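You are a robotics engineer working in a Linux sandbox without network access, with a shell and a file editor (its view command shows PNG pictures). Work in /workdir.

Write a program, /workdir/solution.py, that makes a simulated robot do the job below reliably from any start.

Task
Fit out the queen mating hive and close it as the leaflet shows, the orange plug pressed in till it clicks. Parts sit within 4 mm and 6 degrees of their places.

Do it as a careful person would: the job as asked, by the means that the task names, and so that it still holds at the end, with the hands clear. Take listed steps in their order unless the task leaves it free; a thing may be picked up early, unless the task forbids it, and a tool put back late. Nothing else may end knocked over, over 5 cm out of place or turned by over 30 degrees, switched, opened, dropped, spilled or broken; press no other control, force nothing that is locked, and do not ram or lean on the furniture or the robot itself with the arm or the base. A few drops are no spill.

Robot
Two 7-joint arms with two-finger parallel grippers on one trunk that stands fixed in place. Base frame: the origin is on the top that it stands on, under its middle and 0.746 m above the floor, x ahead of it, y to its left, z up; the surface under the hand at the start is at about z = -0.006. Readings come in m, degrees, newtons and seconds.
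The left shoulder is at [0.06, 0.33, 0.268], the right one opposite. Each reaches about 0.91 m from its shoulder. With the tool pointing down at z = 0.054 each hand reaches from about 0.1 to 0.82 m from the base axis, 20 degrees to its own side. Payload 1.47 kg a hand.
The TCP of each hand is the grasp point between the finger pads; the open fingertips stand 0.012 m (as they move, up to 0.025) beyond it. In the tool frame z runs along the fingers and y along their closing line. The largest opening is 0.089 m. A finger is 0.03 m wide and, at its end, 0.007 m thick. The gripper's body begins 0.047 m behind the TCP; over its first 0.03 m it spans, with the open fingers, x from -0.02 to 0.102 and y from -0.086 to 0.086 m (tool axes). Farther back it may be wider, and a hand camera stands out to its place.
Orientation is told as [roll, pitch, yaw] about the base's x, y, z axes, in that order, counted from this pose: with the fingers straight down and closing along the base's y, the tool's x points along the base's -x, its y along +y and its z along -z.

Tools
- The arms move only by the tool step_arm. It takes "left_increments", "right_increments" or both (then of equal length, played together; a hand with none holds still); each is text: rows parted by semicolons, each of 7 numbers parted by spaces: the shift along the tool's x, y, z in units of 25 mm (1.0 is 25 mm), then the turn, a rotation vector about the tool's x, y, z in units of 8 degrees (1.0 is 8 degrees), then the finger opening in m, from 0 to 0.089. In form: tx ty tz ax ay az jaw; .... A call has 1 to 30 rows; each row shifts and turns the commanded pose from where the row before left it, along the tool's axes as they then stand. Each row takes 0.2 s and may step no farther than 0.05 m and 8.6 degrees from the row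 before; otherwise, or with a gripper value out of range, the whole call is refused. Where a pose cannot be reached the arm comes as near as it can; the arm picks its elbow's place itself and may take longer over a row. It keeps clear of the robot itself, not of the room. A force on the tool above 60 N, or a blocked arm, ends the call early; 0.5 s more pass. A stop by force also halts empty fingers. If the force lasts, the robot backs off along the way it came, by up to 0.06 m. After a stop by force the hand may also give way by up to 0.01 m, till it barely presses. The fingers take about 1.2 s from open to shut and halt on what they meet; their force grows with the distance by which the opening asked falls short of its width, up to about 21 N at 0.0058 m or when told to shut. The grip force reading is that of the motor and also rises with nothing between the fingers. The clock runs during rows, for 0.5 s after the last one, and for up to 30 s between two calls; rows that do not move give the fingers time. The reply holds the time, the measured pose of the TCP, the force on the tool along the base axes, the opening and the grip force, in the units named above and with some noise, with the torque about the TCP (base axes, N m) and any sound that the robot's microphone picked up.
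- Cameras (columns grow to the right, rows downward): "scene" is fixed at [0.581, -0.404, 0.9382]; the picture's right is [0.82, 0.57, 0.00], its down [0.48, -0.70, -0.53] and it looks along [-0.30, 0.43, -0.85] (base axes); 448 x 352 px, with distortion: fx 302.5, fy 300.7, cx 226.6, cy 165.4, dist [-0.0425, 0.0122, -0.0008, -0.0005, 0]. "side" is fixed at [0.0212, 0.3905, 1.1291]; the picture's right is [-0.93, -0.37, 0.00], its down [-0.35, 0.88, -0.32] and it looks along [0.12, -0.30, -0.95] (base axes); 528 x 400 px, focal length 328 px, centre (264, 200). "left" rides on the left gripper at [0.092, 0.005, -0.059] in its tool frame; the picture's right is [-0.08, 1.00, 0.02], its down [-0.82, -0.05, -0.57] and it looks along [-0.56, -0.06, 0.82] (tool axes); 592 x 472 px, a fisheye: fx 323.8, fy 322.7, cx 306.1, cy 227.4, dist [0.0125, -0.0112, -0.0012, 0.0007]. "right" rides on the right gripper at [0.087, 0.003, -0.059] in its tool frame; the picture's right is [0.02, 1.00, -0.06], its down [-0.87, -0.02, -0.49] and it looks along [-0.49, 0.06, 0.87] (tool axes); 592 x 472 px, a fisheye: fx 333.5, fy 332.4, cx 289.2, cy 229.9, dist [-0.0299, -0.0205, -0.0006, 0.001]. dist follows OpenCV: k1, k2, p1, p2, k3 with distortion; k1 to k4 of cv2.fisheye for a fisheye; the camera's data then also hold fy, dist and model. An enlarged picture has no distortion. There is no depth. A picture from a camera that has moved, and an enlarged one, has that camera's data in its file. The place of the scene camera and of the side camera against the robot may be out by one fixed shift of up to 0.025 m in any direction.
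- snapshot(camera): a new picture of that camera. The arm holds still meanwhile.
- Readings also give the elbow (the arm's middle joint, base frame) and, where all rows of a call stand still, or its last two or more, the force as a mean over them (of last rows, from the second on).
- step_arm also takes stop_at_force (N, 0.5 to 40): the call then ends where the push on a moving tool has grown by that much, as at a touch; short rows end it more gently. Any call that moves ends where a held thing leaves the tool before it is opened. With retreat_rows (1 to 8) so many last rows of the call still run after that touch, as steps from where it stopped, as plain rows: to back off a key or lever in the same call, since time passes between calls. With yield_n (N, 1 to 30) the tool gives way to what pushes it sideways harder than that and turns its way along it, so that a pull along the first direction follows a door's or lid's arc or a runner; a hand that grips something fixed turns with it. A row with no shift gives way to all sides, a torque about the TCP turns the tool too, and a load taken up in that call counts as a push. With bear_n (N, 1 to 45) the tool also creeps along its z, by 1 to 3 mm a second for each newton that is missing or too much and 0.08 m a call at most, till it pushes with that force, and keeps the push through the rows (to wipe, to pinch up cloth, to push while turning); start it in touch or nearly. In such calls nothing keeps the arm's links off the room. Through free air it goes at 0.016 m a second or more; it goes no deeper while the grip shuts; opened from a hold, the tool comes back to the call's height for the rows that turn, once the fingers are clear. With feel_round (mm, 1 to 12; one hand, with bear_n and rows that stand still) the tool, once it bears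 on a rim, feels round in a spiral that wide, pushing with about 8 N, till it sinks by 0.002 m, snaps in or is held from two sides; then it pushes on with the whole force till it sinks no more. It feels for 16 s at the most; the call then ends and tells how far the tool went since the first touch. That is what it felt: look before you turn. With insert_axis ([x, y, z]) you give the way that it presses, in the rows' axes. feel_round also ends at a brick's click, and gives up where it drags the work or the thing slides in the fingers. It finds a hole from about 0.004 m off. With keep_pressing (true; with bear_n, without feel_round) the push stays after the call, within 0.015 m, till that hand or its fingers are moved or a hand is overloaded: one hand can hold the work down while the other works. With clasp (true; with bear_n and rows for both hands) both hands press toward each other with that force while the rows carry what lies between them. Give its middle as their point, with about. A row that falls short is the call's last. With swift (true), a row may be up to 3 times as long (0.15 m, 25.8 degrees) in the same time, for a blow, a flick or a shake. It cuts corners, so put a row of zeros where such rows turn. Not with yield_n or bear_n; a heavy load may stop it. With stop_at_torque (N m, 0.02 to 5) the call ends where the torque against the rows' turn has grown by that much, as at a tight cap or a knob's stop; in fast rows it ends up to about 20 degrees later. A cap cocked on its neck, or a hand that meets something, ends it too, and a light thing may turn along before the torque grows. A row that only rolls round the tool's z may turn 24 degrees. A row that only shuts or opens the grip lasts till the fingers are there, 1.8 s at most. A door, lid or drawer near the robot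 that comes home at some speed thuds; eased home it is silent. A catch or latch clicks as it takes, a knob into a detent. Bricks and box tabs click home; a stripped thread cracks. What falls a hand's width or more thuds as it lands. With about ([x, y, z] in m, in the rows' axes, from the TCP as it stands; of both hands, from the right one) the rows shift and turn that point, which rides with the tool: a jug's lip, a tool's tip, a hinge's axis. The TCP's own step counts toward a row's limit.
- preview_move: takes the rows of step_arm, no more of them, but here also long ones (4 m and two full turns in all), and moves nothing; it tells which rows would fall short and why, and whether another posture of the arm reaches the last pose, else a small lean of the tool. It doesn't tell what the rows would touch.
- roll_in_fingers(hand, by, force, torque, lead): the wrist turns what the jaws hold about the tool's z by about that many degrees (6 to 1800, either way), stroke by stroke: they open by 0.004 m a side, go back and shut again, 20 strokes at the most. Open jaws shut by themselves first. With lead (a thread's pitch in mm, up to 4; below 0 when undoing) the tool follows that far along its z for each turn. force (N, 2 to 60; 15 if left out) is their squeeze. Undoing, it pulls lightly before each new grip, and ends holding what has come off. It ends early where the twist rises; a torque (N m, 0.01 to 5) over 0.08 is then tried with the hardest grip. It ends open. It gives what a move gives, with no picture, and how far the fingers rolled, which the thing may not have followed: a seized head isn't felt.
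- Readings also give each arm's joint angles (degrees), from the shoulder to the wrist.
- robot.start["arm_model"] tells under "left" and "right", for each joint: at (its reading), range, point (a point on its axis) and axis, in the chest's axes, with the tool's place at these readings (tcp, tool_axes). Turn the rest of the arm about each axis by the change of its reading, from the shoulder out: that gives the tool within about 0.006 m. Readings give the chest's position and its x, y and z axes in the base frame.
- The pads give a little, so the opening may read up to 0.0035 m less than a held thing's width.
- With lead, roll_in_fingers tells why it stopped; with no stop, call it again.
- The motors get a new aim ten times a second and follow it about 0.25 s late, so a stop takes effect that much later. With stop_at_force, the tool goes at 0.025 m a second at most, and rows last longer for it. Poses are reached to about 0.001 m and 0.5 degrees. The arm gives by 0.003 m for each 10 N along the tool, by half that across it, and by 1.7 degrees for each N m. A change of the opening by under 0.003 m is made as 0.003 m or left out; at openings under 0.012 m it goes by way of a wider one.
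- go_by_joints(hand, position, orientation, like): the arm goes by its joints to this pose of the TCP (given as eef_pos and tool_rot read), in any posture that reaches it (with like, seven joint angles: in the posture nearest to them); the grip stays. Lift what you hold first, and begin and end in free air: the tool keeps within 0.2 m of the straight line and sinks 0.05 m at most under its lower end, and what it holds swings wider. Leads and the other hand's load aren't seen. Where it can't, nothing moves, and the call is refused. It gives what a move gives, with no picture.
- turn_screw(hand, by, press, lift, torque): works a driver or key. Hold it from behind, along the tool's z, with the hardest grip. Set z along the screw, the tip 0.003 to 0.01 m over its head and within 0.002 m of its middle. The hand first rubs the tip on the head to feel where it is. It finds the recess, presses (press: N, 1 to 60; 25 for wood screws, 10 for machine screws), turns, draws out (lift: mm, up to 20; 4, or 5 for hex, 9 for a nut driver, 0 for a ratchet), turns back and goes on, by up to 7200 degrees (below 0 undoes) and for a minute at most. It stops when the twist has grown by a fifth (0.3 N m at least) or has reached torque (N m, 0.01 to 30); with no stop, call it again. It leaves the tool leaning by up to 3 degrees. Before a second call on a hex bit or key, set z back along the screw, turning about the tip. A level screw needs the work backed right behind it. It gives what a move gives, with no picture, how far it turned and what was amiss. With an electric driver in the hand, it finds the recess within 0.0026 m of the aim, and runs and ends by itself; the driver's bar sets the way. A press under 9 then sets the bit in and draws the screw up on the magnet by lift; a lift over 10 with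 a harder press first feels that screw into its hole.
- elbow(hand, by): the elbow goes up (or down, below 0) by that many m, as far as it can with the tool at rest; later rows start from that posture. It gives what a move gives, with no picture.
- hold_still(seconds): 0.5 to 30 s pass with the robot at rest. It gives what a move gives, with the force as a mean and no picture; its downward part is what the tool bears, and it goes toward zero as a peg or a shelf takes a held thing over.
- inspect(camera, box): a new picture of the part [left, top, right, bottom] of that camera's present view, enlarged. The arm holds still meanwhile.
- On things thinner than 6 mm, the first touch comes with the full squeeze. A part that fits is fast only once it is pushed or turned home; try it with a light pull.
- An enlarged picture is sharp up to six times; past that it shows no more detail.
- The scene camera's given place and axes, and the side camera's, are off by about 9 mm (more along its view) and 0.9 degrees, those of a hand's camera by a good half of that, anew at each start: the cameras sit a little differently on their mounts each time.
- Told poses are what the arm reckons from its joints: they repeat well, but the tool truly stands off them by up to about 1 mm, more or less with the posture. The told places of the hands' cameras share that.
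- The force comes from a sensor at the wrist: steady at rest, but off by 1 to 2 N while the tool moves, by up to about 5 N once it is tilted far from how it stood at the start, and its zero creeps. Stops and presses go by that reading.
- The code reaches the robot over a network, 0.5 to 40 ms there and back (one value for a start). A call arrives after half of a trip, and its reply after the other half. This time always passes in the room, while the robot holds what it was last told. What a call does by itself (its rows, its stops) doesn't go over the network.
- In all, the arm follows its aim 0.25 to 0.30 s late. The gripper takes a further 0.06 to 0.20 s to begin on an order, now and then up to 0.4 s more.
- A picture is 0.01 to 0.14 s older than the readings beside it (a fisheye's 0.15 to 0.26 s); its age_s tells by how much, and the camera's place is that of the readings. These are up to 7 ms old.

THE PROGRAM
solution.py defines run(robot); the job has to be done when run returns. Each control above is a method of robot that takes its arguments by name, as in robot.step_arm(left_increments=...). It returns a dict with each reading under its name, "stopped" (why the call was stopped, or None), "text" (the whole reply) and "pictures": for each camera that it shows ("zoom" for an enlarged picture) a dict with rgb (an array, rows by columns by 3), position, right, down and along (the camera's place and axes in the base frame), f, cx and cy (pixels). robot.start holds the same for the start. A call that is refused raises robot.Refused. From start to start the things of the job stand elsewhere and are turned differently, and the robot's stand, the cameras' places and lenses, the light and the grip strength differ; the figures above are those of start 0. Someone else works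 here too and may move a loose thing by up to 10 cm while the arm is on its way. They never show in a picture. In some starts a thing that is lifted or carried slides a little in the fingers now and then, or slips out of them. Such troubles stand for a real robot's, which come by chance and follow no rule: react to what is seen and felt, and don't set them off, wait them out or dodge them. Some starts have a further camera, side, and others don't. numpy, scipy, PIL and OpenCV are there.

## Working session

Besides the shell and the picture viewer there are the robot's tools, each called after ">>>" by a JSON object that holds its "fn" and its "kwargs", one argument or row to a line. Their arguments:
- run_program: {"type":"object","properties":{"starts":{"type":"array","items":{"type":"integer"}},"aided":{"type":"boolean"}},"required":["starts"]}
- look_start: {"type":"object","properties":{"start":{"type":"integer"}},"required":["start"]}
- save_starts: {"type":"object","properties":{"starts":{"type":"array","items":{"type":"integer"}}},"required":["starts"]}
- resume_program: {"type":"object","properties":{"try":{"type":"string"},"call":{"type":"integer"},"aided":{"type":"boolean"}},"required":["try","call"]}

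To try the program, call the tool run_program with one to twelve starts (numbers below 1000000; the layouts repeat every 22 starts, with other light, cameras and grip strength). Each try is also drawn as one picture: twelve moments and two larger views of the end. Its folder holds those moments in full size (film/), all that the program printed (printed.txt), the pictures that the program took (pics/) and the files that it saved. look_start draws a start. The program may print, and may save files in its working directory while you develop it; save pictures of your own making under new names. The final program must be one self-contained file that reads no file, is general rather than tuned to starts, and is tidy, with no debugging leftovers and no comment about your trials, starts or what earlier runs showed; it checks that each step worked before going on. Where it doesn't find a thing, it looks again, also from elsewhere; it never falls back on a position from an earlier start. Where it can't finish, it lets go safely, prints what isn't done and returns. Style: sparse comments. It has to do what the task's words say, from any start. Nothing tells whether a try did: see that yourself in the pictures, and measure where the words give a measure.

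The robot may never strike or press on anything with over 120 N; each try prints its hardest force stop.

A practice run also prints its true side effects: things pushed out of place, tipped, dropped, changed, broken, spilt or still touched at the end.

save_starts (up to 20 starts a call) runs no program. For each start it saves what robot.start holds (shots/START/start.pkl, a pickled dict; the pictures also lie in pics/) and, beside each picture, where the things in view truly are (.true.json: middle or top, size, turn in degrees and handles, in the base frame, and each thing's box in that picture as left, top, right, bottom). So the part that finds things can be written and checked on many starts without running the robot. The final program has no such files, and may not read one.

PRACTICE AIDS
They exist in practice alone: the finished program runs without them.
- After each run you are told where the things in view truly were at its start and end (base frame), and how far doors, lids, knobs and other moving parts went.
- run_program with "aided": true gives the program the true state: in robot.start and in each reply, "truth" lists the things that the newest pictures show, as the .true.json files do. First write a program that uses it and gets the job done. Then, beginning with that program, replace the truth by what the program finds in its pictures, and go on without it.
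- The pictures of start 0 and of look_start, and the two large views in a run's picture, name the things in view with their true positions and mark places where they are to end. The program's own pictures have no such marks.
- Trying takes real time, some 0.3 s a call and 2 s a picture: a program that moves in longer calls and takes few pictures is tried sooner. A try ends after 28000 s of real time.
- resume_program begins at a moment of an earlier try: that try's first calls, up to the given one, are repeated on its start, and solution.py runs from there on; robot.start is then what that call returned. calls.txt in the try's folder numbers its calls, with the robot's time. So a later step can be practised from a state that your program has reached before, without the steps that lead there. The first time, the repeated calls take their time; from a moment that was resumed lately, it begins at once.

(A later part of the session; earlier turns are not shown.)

```bash
cd /workdir && ls && wc -l src/*.py && cat build.sh && cat src/a_geom.py src/b_shapes.py
```

```text
build.sh
dev
out.txt
pics
runs
shots
solution.py
src
start0
view
   94 src/a_geom.py
  159 src/b_shapes.py
   85 src/c1_view.py
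  246 src/c2_find.py
  277 src/d_arm.py
  243 src/e_bench.py
  205 src/f_plan.py
  236 src/g_hand.py
   87 src/h_job.py
 1632 total
#!/bin/bash
# usage: build.sh [dev tails...]
cd /workdir
python3 - "$@" <<'PY'
import sys,glob
parts=[open(f).read().strip('\n') for f in sorted(glob.glob('src/*.py'))]+[open('dev/'+f+'.py').read() for f in sys.argv[1:]]
open('solution.py','w').write('\n\n\n'.join(parts)+'\n')
PY
python3 -c "import solution"
"""Fits out the queen mating hive and closes it, in the order of the leaflet."""
import itertools
import re
from collections import namedtuple
from contextlib import contextmanager, suppress
from functools import cache, cached_property

import cv2
import numpy as np
from scipy import linalg, ndimage, optimize, spatial
from scipy.spatial.transform import Rotation

MM = 0.001
UP = np.array([0.0, 0.0, 1.0])
FINGERS_DOWN = np.diag([-1.0, 1.0, -1.0, 1.0])


class Failed(Exception):
    """A step did not work."""


class NoWay(Failed):
    """An arm cannot get to a posture."""


class Jammed(Failed):
    """A part does not come out from between the stand's rails without force."""


class Lost(Failed):
    def __init__(self, thing, how="is not where it was"):
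        super().__init__(f"the {thing.name} {how}")
        self.thing = thing


# ---------------------------------------------------------------- poses

def shift(x=0.0, y=0.0, z=0.0):
    pose = np.eye(4)
    pose[:3, 3] = x, y, z
    return pose


def turn(x=0.0, y=0.0, z=0.0):
    pose = np.eye(4)
    pose[:3, :3] = cv2.Rodrigues(np.radians([x, y, z]))[0]
    return pose


def inv(pose):
    back = np.eye(4)
    back[:3, :3] = pose[:3, :3].T
    back[:3, 3] = -pose[:3, 3] @ pose[:3, :3]
    return back


def squared(pose):
    exact = shift(*pose[:3, 3])
    exact[:3, :3] = Rotation.from_matrix(pose[:3, :3]).as_matrix()
    return exact


def carry(pose, points):
    return np.asarray(points) @ pose[:3, :3].T + pose[:3, 3]


def about(point, rotation):
    return shift(*point) @ rotation @ shift(*-np.asarray(point))


def rotvec(pose):
    return Rotation.from_matrix(pose[:3, :3]).as_rotvec(degrees=True)


def between(start, end, part):
    pose = start @ turn(*part * rotvec(inv(start) @ end))
    pose[:3, 3] += part * (end[:3, 3] - start[:3, 3])
    return pose


def heading(vector):
    return np.degrees(np.arctan2(vector[1], vector[0]))


def lean(pose):
    return np.degrees(np.arccos(np.clip(pose[2, 2], -1, 1)))


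def norm(vectors):
    return np.sqrt((np.asarray(vectors) ** 2).sum(-1))


def unit(vectors):
    return vectors / (norm(vectors)[..., None] + 1e-12)
# ---------------------------------------------------------------- shapes, in mm at nominal size

WOOD, BLUE, WHITE, GREY, BROWN, ORANGE, DARK = range(1, 8)


def mirror_x(block):
    return [block, (-block[1], -block[0], *block[2:])]


def mirror_y(block):
    return [block, (*block[:2], -block[3], -block[2], *block[4:])]


def slab(x, y, low, high, paint):
    return [(-x, x, -y, y, low, high, paint)]


def walls(inner, outer, low, high, paint):
    return (mirror_x((inner[0], outer[0], -outer[1], outer[1], low, high, paint))
            + mirror_y((-inner[0], inner[0], inner[1], outer[1], low, high, paint)))


class Shape:
    """Blocks (x0, x1, y0, y1, z0, z1, paint) and upright rounds (x, y, radius, z0, z1, paint)."""

    def __init__(self, blocks=(), rounds=()):
        self.blocks = np.array(blocks, float).reshape(-1, 7)
        self.rounds = np.array(rounds, float).reshape(-1, 6)
        hulls = [(x - r, x + r, y - r, y + r, low, high) for x, y, r, low, high, _ in rounds]
        hulls = np.vstack([self.blocks[:, :6], np.reshape(hulls, (-1, 6))])
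        self.low, self.high = hulls[:, 0::2], hulls[:, 1::2]
        self.height = self.high[:, 2].max()

    def paint(self, points):
        inside = ((points[:, None] > self.blocks[:, 0:6:2]) & (points[:, None] < self.blocks[:, 1:6:2])).all(-1)
        return (inside * self.blocks[:, 6]).max(1)

    @cached_property
    def creases(self):
        """Points along the outer edges and the borders of paints, each with its direction."""
        found = []
        for block, axis, (i, j) in itertools.product(self.blocks, range(3), np.ndindex(2, 2)):
            low, size, (along, u, v) = block[0:6:2], block[1:6:2] - block[0:6:2], np.roll(np.eye(3), -axis, 0)
            count = max(1, int(size[axis] / 3))
            points = low + size * (np.outer((np.arange(count) + 0.5) / count, along) + i * u + j * v)
            out_u, out_v = (2 * i - 1) * 0.2 * u, (2 * j - 1) * 0.2 * v
            ahead, *beside = (self.paint(points + a * out_u + b * out_v) for a, b in ((1, 1), (1, -1), (-1, 1)))
            shows = ((np.min(beside, 0) == 0) & (np.max(beside, 0) != block[6]) & (ahead != block[6]))
            found.append(np.hstack([points, np.tile(along, (count, 1))])[shows])
        for x, y, radius, low, high, _ in self.rounds:
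            angles = np.linspace(0, 2 * np.pi, int(3 * radius), endpoint=False)
            ring = np.column_stack([np.cos(angles), np.sin(angles), 0 * angles])
            found += [np.hstack([radius * ring + [x, y, z], np.cross(UP, ring)]) for z in (low, high)]
        return np.vstack(found)

    def edges(self, eye):
        found = [self.creases]
        for x, y, radius, low, high, _ in self.rounds:
            swing = np.degrees(np.arccos(min(1, radius / (norm(eye[:2] - [x, y]) + 1e-6))))
            for side in (swing, -swing):
                foot = radius * turn(z=heading(eye[:2] - [x, y]) + side)[:2, 0] + [x, y]
                found.append(np.reshape([(*foot, z, *UP) for z in np.arange(low + 1.5, high - 1, 2)], (-1, 6)))
        return np.vstack(found)

    def hides(self, eye, points):
        rays = points - eye + 1e-9
        near, far = (self.low + 0.2 - eye) / rays[:, None], (self.high - 0.2 - eye) / rays[:, None]
        enter, leave = np.minimum(near, far).max(-1), np.maximum(near, far).min(-1)
        for i, (x, y, radius, *_) in enumerate(self.rounds, len(self.blocks)):
            start, length = eye[:2] - [x, y], norm(rays[:, :2])
            middle = -rays[:, :2] @ start / length ** 2
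            half = np.sqrt(np.maximum((radius - 0.2) ** 2 - start @ start + (middle * length) ** 2, 0)) / length
            enter[:, i], leave[:, i] = np.maximum(enter[:, i], middle - half), np.minimum(leave[:, i], middle + half)
        return ((enter < leave) & (enter < 1) & (leave > 0)).any(1)


FRAME_X = (16, -18, -52, -86)
SPACERS = ((-105, -97.3), (-74.8, -63.1), (-40.9, -29.1), (-6.9, 4.8), (27, 35), (46.8, 105))
BOX = Shape(walls((111.5, 66.5), (118.4, 73.4), 12.8, 124, BLUE) + slab(118.4, 73.4, 0, 12.8, WOOD)
            + mirror_x((102.5, 111.5, -66.5, 66.5, 12.8, 118, WOOD))
            + mirror_y((-102.5, 102.5, 57.4, 66.5, 12.8, 108, WOOD))
            + [block for a, b in SPACERS for block in mirror_y((a, b, 57.4, 66.5, 108, 115.6, WOOD))
               + mirror_y((a + 2.4, b - 2.4, 57.4, 66.5, 115.6, 118, WOOD))]
            + mirror_x((118.4, 130.5, -60, 60, 86, 96, BLUE)) + [(-60, 0, -103.4, -73.4, 0, 10, WOOD)])
FEEDER = Shape(slab(25.3, 55.2, 0, 3, WHITE) + walls((22.4, 52.3), (25.3, 55.2), 3, 97, WHITE)
               + slab(22.4, 4, 3, 103, WHITE))
FLOAT = Shape(slab(20, 20, 0, 8, WOOD), [(0, 0, 6, 8, 96, WOOD)])
EXCLUDER = Shape(slab(5, 65.5, 95, 101, WOOD) + slab(5, 56, 87, 95, WOOD) + slab(2, 56, 0, 87, GREY))
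FRAME = Shape(slab(10, 65.5, 89, 95, WOOD) + slab(10, 55.7, 81, 89, WOOD) + slab(7, 52, 0, 6, WOOD)
              + mirror_y((-8.9, 8.9, 47, 52, 6, 81, WOOD)) + slab(4, 47, 6, 81, BROWN))
LID = Shape(slab(34, 65.5, 0, 8, WOOD), [(0, 0, 9.8, 8, 30, BROWN)])
CROWN = Shape(slab(75.5, 65.5, 0, 8, WOOD),
              [(-42, 0, 9.8, 8, 30, BROWN), (42, 0, 9.8, 8, 30, BROWN), (0, 0, 6, 7, 8.01, DARK)])
PLUG = Shape(rounds=[(0, 0, 2.5, 0, 6, WOOD), (0, 0, 4.7, 6, 19.6, WOOD), (0, 0, 5.5, 19.6, 29, ORANGE),
                     (0, 0, 10.8, 29, 44.5, ORANGE)])
ROOF = Shape(walls((121, 76), (129, 83.8), 0, 57.5, WHITE) + slab(129.8, 84.5, 57.5, 59.5, GREY)
             + slab(49.5, 10.3, 59.5, 82, BROWN))
BLOCK = Shape(slab(20, 19, 0, 38, WOOD))
LEAFLET = Shape(slab(216, 155, 0, 1, WHITE))
EASEL = Shape([(-214, 214, z / 1.73 - 72, 120, 0, z, WHITE) for z in range(20, 270, 40)])
STAND = Shape(mirror_x((125.5, 137, -77, 77, 0, 100, WOOD)) + mirror_y((-125.5, 125.5, 56, 69.3, 84, 100, WOOD)))
FOOT = Shape(slab(67, 67, 0, 12, GREY), [(0, 0, 62, 12, 30, WHITE), (0, 0, 50, 30, 250, WHITE)])
TABLE = Shape(slab(2000, 2000, -500, 0, WOOD))
UNSEEN = Shape(slab(2000, 2000, -500, 140, WOOD) + [(600, 2000, -2000, 2000, 0, 290, WOOD)])
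HANGING = EXCLUDER, FRAME
FULL_STAND = Shape([(x - 6, x + 6, -77, 77, 95, 100, WOOD) for x in np.linspace(-131, 131, 12)])


class Thing:
    """A shape at a pose; its host is the stand, box or arm that bears it."""

    def __init__(self, name, shape, pose, scale=1.0):
        self.name, self.shape, self.pose, self.scale = name, shape, squared(pose), scale * np.ones(3)
        self.score = self.sureness = 0.0
        self.host, self.home, self.pinched, self.missed = None, self.pose, False, []

    def put(self, pose):
        return Thing(self.name, self.shape, pose, self.scale)

    def at(self, x=0.0, y=0.0, z=0.0):
        return self.pose @ shift(*np.array([x, y, z]) * self.scale * MM)

    def world(self, points):
        return carry(self.pose, np.asarray(points) * self.scale * MM)

    def local(self, points):
        return carry(inv(self.pose), points) / (self.scale * MM)

    @property
    def middle(self):
        return self.world((0, 0, self.shape.height / 2))

    @property
    def radius(self):
        return norm(self.outline() - self.middle).max()

    @property
    def bottom(self):
        return self.world(self.shape.creases[:, :3])[:, 2].min()

    def distance(self, points):
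        points = self.local(points)[..., None, :]
        gaps = np.maximum(self.shape.low - points, points - self.shape.high) * self.scale * MM
        return (norm(np.maximum(gaps, 0)) + np.minimum(gaps.max(-1), 0)).min(-1)

    def outline(self):
        ranges = zip(self.shape.low.min(0), self.shape.high.max(0))
        return self.world(list(itertools.product(*[np.linspace(a, b, 3) for a, b in ranges])))

    def edges(self, eye, others=()):
        """The edge points that show from the eye, and their directions."""
        edges = self.shape.edges(self.local(eye))
        points, along = self.world(edges[:, :3]), edges[:, 3:] @ self.pose[:3, :3].T
        for thing in (self, *others):
            rays, towards = unit(points - eye), unit(thing.middle - eye)
            hidden = rays @ towards > (unit(thing.outline() - eye) @ towards).min()
            hidden[hidden] = thing.shape.hides(thing.local(eye), thing.local(points[hidden]))
            points, along = points[~hidden], along[~hidden]
        return points, along
```

```bash
cd /workdir && cat src/c1_view.py src/c2_find.py
```

```text
# ---------------------------------------------------------------- pictures

def camera_pose(picture):
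    pose = shift(*picture["position"])
    pose[:3, :3] = np.column_stack([picture["right"], picture["down"], picture["along"]])
    return squared(pose)


class Camera:
    """A hand's camera: where it is told to sit on the tool, and how far off that it truly sits."""

    def __init__(self, picture, tool):
        self.lens = {key: value for key, value in picture.items() if key != "rgb"}
        self.size = np.array(picture["rgb"].shape[1::-1])
        self.mount = inv(tool) @ camera_pose(picture)
        self.pose = np.eye(4)


def project(lens, points):
    if lens.get("model") == "fisheye":
        radius = norm(points[..., :2]) + 1e-12
        angle = np.minimum(np.arctan2(radius, points[..., 2]), 1.4)
        gain = angle * np.polyval([*lens["dist"][::-1], 1], angle ** 2) / radius
    else:
        gain = 1 / np.maximum(points[..., 2], 0.005)
    focal = np.array([lens["f"], lens.get("fy", lens["f"])])
    return points[..., :2] * gain[..., None] * focal + [lens["cx"] - 0.5, lens["cy"] - 0.5]


class View:
    """A picture from a hand's camera; balls are the robot's parts that may be in the way."""

    def __init__(self, camera, picture, balls):
        self.camera, self.lens, self.told = camera, picture, camera_pose(picture)
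        rgb = cv2.GaussianBlur(picture["rgb"].astype(np.float32), (0, 0), 0.7)
        self.tone = rgb + 1.5 * (rgb - rgb.mean(2, keepdims=True))
        self.sight = np.where(ndimage.minimum_filter(rgb.max(2), 7, mode="constant") > 4, 9, 0).astype(np.float32)
        centres = carry(inv(self.pose), balls[:, :3])
        angles = np.linspace(0, 2 * np.pi, 16)[:, None]
        for centre, radius in sorted(zip(centres, balls[:, 3] + 0.004), key=lambda ball: -norm(ball[0])):
            if centre[2] > 0 and norm(centre) > 1.2 * radius:
                across = unit(np.cross(centre, [0, 1, 0])) * radius / np.sqrt(1 - (radius / norm(centre)) ** 2)
                ring = centre + np.cos(angles) * across + np.sin(angles) * np.cross(unit(centre), across)
                cv2.fillConvexPoly(self.sight, project(picture, ring).astype(np.int32), norm(centre) - radius)

    @property
    def pose(self):
        return self.told @ self.camera.pose

    @property
    def eye(self):
        return self.pose[:3, 3]

    def pixels(self, points):
        return project(self.lens, carry(inv(self.pose), points)).astype(np.float32)

    def shows(self, points, pixels):
        columns, rows = np.moveaxis(np.clip(pixels, 0, np.array(self.sight.shape[::-1]) - 1).astype(int), -1, 0)
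        return self.sight[rows, columns] > norm(points - self.eye)

    def edges_near(self, thing, others, reach):
        """For each edge point in sight: its normal, the size of a pixel there, and the picture's edges beside it."""
        points, along = thing.edges(self.eye, others)
        pixels, normals = self.pixels(points), np.cross(unit(points - self.eye), along)
        keep = self.shows(points, pixels) & (norm(normals) > 0.3)
        if keep.sum() < 6:
            return None
        points, along, pixels, normals = points[keep], along[keep], pixels[keep], unit(normals[keep])
        along = unit(self.pixels(points + MM * along) - pixels)
        across = along[:, ::-1] * [1, -1]
        size = MM / ((self.pixels(points + MM * normals) - pixels) * across).sum(1)
        count = int(min(reach / np.median(np.abs(size)), 80)) + 5
        steps = np.arange(-count - 0.5, count + 1)
        lines = [cv2.remap(self.tone, (pixels[:, None] + steps[:, None] * across[:, None] + side * along[:, None])
                           .astype(np.float32), None, cv2.INTER_LINEAR, borderMode=cv2.BORDER_REPLICATE)
                 for side in (-1.5, 0, 1.5)]
        light = lines[1].mean((1, 2))[:, None] + 30
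        slope, aslant = norm(np.diff(sum(lines), axis=1)) / 3 / light, (lines[2] - lines[0])
        aslant = norm(aslant[:, 1:-2] + aslant[:, 2:-1]) / 6 / light
        before, here, after = slope[:, :-2], slope[:, 1:-1], slope[:, 2:]
        strength = np.maximum(here - 1.5 * aslant - 0.004, 0) * (here > before) * (here >= after)
        offsets = np.arange(1 - count, count) + (after - before) / np.maximum(4 * here - 2 * before - 2 * after, 1e-6)
        best = np.argsort(-strength, 1)[:, :3 + count // 6]
        strength, offsets = np.take_along_axis(strength, best, 1), np.take_along_axis(offsets, best, 1)
        return points, normals, np.abs(size), offsets * size[:, None], strength / (strength + 0.025)
# ---------------------------------------------------------------- finding things

TABLE_AREA = (-0.06, -0.8), (0.8, 0.8)
ARM_SCATTER = np.diag([0.3, 0.3, 0.3, 0.08, 0.08, 0.08]) ** 2


def nudged(thing, frame, change):
    """The thing shifted (mm) and turned (degrees) in the frame's axes, and stretched (percent) along its own."""
    pose = frame @ shift(*change[:3] * MM) @ turn(*change[3:6]) @ inv(frame) @ thing.pose
    return Thing(thing.name, thing.shape, pose, thing.scale * (1 + change[6:] / 100))


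def evidence(thing, frame, views, others, reach):
    """Per edge point: how a nudge moves it, the size of a pixel, and the offsets and strengths of nearby edges."""
    found = [edges for edges in (view.edges_near(thing, others, reach * MM) for view in views) if edges]
    if not found:
        return None
    points, normals, size = (np.concatenate([edges[i] for edges in found]) for i in range(3))
    most = max(edges[3].shape[1] for edges in found)
    offsets, strength = (np.vstack([np.pad(edges[i], ((0, 0), (0, most - edges[i].shape[1]))) for edges in found])
                         for i in (3, 4))
    push = normals @ frame[:3, :3]
    moves = np.hstack([push, np.radians(np.cross(carry(inv(frame), points) / MM, push)),
                       thing.local(points) * (normals @ thing.pose[:3, :3]) / 100])
    return moves, size / MM, offsets / MM, strength


def best_nudge(moves, size, offsets, strength, spread, reach):
    """A random search for the nudge that lays most points on edges."""
    random = np.random.default_rng(0)
    some = random.permutation(len(moves))[:400]
    slack = np.maximum(size[some], reach / 12)
    step = np.median(slack) / 2
    grid = np.arange(-reach, reach + step, step)
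    table = (strength[some, :, None] * np.exp(-0.5 * ((offsets[some, :, None] - grid) / slack[:, None, None]) ** 2))
    table = table.max(1)
    trials = np.vstack([0 * spread, random.uniform(-1, 1, (1000, 9)) * spread])
    for _ in range(7):
        cells = np.clip(np.rint((trials @ moves[some].T + reach) / step).astype(int), 0, len(grid) - 1)
        best = trials[np.argsort(-table[np.arange(len(some)), cells].sum(1))[:20]]
        noise = random.normal(size=(400, 9)) * random.choice([0, 0.1, 0.1, 0.4], (400, 9))
        trials = np.vstack([best, np.clip(np.repeat(best, 20, 0) + noise * spread, -spread, spread)])
    return best[0]


def support(moves, match, weight):
    """How well the edges bear the thing out, on the whole and on its weakest side: 0 to 1."""
    weight = weight / weight.sum()
    moves = moves / (np.sqrt(weight @ moves ** 2) + 1e-6)
    mean, floor = weight @ match, 0.1 * np.eye(9)
    weakest = linalg.eigvalsh(moves.T * weight * match @ moves + mean * floor, moves.T * weight @ moves + floor)[0]
    return (mean + weakest) / 2 * len(match) / (len(match) + 15)


def fit(thing, views, spread, others=(), frame=None):
    """Lays the thing on its edges in the views; spread is the largest nudge that it may need."""
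    frame = shift(*thing.middle) if frame is None else frame
    spread = np.pad(spread, (0, 9 - len(spread))) + 1e-4
    radius = norm(thing.outline() - frame[:3, 3]).mean() / MM
    reach = spread[:3].max() + radius * (np.radians(spread[3:6].max()) + spread[6:].max() / 200)
    total = np.zeros(9)
    for stage in range(3):
        found = evidence(thing, frame, views, others, reach)
        if found is None:
            return thing.put(thing.pose)
        moves, size, offsets, strength = found
        change = best_nudge(*found, spread, reach) if stage == 0 else np.zeros(9)
        noise = np.hypot(0.6 * size, 0.3)
        for slack in np.linspace(reach / 12, 0, 6):
            misses = offsets - (moves @ change)[:, None]
            match = strength * np.exp(-0.5 * (misses / np.hypot(noise, slack)[:, None]) ** 2)
            miss, match = np.take_along_axis(misses, match.argmax(1)[:, None], 1)[:, 0], match.max(1)
            weighted = moves.T * match / (10 * (noise ** 2 + slack ** 2))
            sureness = weighted @ moves + np.diag(4 / spread ** 2)
            change = change + np.linalg.solve(sureness, weighted @ miss - 4 * (total + change) / spread ** 2)
        thing, frame, total = nudged(thing, frame, change), frame @ shift(*change[:3] * MM), total + change
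        reach = min(reach, 4)
    thing.score, thing.sureness = support(moves, match, 1 / size) * orangeness(views, thing), sureness
    return thing


class Plan:
    """The views laid on level planes and merged, over a patch of the table."""

    def __init__(self, views, low, high, cell):
        self.views, self.cell, self.levels = views, cell, {}
        self.grid = np.stack(np.meshgrid(*(np.arange(a, b, cell) for a, b in zip(low[:2], high[:2])), [0]), -1)[:, :, 0]

    def slopes(self, height):
        """For each view: its tone's slopes along y and x on the plane at this height, and how well it sees them."""
        points = self.grid + height * UP
        for view in self.views:
            pixels, steep = view.pixels(points), unit(view.eye - points)[..., 2]
            blur = 0.5 * self.cell * view.lens["f"] / max(view.eye[2] - height, 0.1)
            tone = cv2.remap(cv2.GaussianBlur(view.tone, (0, 0), blur), pixels, None, cv2.INTER_LINEAR)
            yield (np.gradient(tone, axis=(0, 1)) / (tone.mean(2, keepdims=True) + 30),
                   (view.shows(points, pixels) * steep ** 4)[..., None])

    def edges(self, height):
        """The edges at this height, each as the cosine and sine of twice its direction."""
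        level, total, weights = round(height / self.cell), 0, 0.1
        if level not in self.levels:
            for (dy, dx), weight in self.slopes(level * self.cell):
                double = np.stack([(dy ** 2 - dx ** 2).sum(2), -2 * (dx * dy).sum(2)], -1)
                total, weights = total + weight * double / (norm(double)[..., None] + 0.05 ** 2), weights + weight
            self.levels[level] = (total / weights).astype(np.float32)
        return self.levels[level]

    def cloud(self, heights):
        """Points on edges in space: where the views agree, and better than close by."""
        agreement = []
        for height in heights:
            seen = [(np.dstack(slopes), weight > 0) for slopes, weight in self.slopes(height)]
            seen = np.array([shows * slopes / (norm(slopes)[..., None] + 0.03) for slopes, shows in seen])
            agreement.append((norm(seen.sum(0)) ** 2 - (norm(seen) ** 2).sum(0)) / len(seen) / (len(seen) - 1))
        agreement = ndimage.gaussian_filter(np.array(agreement), (0, 1, 1))
        ridges = (agreement > 0.2) & (agreement > 0.93 * ndimage.maximum_filter(agreement, (9, 3, 3)))
        return (self.grid + heights[:, None, None, None] * UP)[ridges & (agreement == agreement.max(0))]

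    def guesses(self, thing, turns):
        """Poses of the thing, slid and turned to where its top edges match, the best first."""
        points, along = thing.edges(thing.middle + [0.001, 0.002, 30])
        points, along = points - thing.middle * [1, 1, 0], along[:, 0] + 1j * along[:, 1]
        layers, left = [], np.abs(along) > 0.9
        while len(layers) < 3 and left.sum() > 0.08 * len(points):
            near = np.abs(points[:, 2] - points[left, 2][::5, None]) < 2 * self.cell
            layers.append(near[(near & left).sum(1).argmax()] & left)
            left = left & ~layers[-1]
        half = int(norm(points[:, :2]).max() / self.cell) + 2
        angles = np.arange(*turns, min(15, 110 / half))
        best, best_angle = np.zeros((2, *self.grid.shape[:2]), np.float32)
        for angle in angles:
            spots = np.rint(carry(turn(z=angle), points) / self.cell).astype(int) + half
            double, response = (along * np.exp(1j * np.radians(angle))) ** 2, 0
            for layer in layers:
                mask = np.zeros((2 * half + 1, 2 * half + 1, 2), np.float32)
                mask[spots[layer, 1], spots[layer, 0]] = np.column_stack([double.real, double.imag])[layer]
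                edges = np.pad(self.edges(np.median(points[layer, 2])), ((half, half), (half, half), (0, 0)))
                response = response + cv2.matchTemplate(edges, mask, cv2.TM_CCORR)
            best_angle[response > best], best = angle, np.maximum(best, response)
        peaks = np.argwhere((best == ndimage.maximum_filter(best, 7)) & (best > 0))
        for row, column in sorted(peaks, key=lambda peak: -best[tuple(peak)])[:300]:
            yield shift(*self.grid[row, column]) @ turn(z=best_angle[row, column]) @ shift(*-thing.middle[:2]) @ thing.pose


def overlap(one, other, depth):
    """Whether two things would be in the same place."""
    return any(a.distance(b.world(b.shape.creases[::4, :3])).min() < -depth or a.distance(b.middle) < 0
               for a, b in ((one, other), (other, one)))


def search(plan, thing, others, spread=(5, 5, 0, 0, 0, 5), turns=(-90, 90), count=6, allowed=None, looks=None):
    """Fitted guesses, the best first; by default only such as are clear of the other things."""
    def clear(guess):
        return not any(overlap(guess, other, 2 * plan.cell) for other in others)

    found, poses = [], plan.guesses(Thing(thing.name, looks or thing.shape, thing.pose, thing.scale), turns)
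    for guess in itertools.islice(filter(allowed or clear, map(thing.put, poses)), count):
        views = sorted((view for view in plan.views if view.shows(guess.middle, view.pixels(guess.middle))),
                       key=lambda view: norm(view.eye - guess.middle))
        found.append(fit(guess, views[:4], spread, others))
    return sorted(found, key=lambda thing: -thing.score)


def poses_in(cloud, thing):
    """Poses in which the thing's edges run through many of the points, by a random search."""
    def axes_round(lines):
        lines = lines * random.choice([-1, 1], (len(lines), 1))
        side = unit(np.cross(lines, random.normal(size=lines.shape)))
        return np.stack([lines, side, np.cross(lines, side)], 1)

    if len(cloud) < 20:
        return
    random = np.random.default_rng(0)
    edges = np.unique(np.vstack([thing.shape.edges(eye) for eye in 999 * np.eye(3)[:2]]), axis=0)
    model = spatial.KDTree(edges[:, :3] * thing.scale * MM)
    nearness = np.exp(-(model.query((np.indices((99, 99, 99)).T - 49) * 0.003, distance_upper_bound=0.02)[0] / 0.005) ** 2).T
    around = cloud[spatial.KDTree(cloud).query(cloud, 7)[1]]
    lines = np.linalg.svd(around - around.mean(1, keepdims=True))[2][:, 0]
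    for _ in range(80):
        i, j = random.integers(len(cloud), size=4000), random.integers(len(edges), size=4000)
        turns = axes_round(lines[i]).transpose(0, 2, 1) @ axes_round(edges[j, 3:])
        points = (random.choice(cloud, 250) - cloud[i, None]) @ turns + model.data[j, None]
        best = nearness[tuple(np.clip(points / 0.003 + 49.5, 0, 98).astype(int).T)].sum(0).argmax()
        pose = shift(*cloud[i[best]]) @ linalg.block_diag(turns[best], 1) @ shift(*-model.data[j[best]])
        for reach in np.linspace(0.012, 0.003, 15):
            gaps, nearest = model.query(carry(inv(pose), cloud), distance_upper_bound=0.02)
            close = gaps < gaps.min() + reach
            seen, own = cloud[close], model.data[nearest[close]]
            left, _, right = np.linalg.svd((seen - seen.mean(0)).T @ (own - own.mean(0)))
            rotation = left * [1, 1, np.linalg.det(left @ right)] @ right
            pose = shift(*seen.mean(0)) @ linalg.block_diag(rotation, 1) @ shift(*-own.mean(0))
        yield pose


def colour(views, points):
    """The mean shares of red, green and blue at these points."""
    seen = [np.ones((1, 3))]
    for view in views:
        pixels = view.pixels(points)
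        seen.append(cv2.remap(view.lens["rgb"], pixels[None], None, cv2.INTER_LINEAR)[0][view.shows(points, pixels)])
    return np.vstack(seen).sum(0) / np.vstack(seen).sum()


def orangeness(views, thing):
    """How much more the edges count for a plug whose head shows the right colour."""
    head = list(itertools.product((-5, 5), (-5, 5), (33, 40)))
    return 0.5 + 4 * colour(views, thing.world(head)) @ [1, -1, 0] if thing.shape is PLUG else 1


def find_box(views):
    plan = Plan(views, *TABLE_AREA, 0.005)
    found = [box for scale in (0.96, 1.01, 1.06)
             for box in search(plan, Thing("box", BOX, shift(z=-0.005), scale), [], (8, 8, 8, 0, 0, 4, 3, 3), count=3)]
    rim = [(x, y, 124) for x in np.linspace(-115, 115, 20) for y in (-70.5, 70.5)]
    box = max(found, key=lambda box: box.score + colour(views, box.world(rim)) @ [-1, 0, 1])
    return Thing("box", BOX, box.pose, box.scale[:2].mean())


def calibrate(box, views):
    """Finds the box's place and size, and how the cameras truly sit, so that all views of it agree."""
    cameras = list(dict.fromkeys(view.camera for view in views))
    for spread in ((25, 25, 35, 1.5, 1.5, 3), (10, 10, 14, 1.5, 1.5, 2), (3, 3, 4, 1, 1, 1)):
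        ways = [[fit(way, [view], spread, frame=way.at(z=110)) for view in views]
                for way in (box, box.put(box.pose @ turn(z=180)))]
        way = int(np.argmax([sum(seen.score for seen in way) for way in ways]))
        start, scale = box.pose @ turn(z=180 * way), box.scale[0]
        sightings = [(view, inv(view.pose) @ seen.at(z=110),
                      np.linalg.inv(np.linalg.cholesky(np.linalg.inv(seen.sureness)[:6, :6] + ARM_SCATTER)))
                     for view, seen in zip(views, ways[way]) if seen.score > 0.3]

        def settle(values):
            for camera, change in zip(cameras, values[5:].reshape(-1, 6)):
                camera.pose = shift(*change[:3] * 6 * MM) @ turn(*change[3:] * 0.7)
            return Thing("box", BOX, start @ shift(*values[:3] * MM) @ turn(z=values[3]), scale + values[4] / 100)

        def misses(values):
            trial, found = settle(values), [values[5:]]
            for view, seen, weight in sightings:
                miss = inv(view.pose @ shift(*seen[:3, 3] * (trial.scale / scale - 1)) @ seen) @ trial.at(z=110)
                found.append(weight @ [*miss[:3, 3] / MM, *rotvec(miss)])
            return np.concatenate(found)

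        solved = optimize.least_squares(misses, np.zeros(5 + 6 * len(cameras)), loss="soft_l1", f_scale=2)
        box = settle(solved.x)
    return box
```

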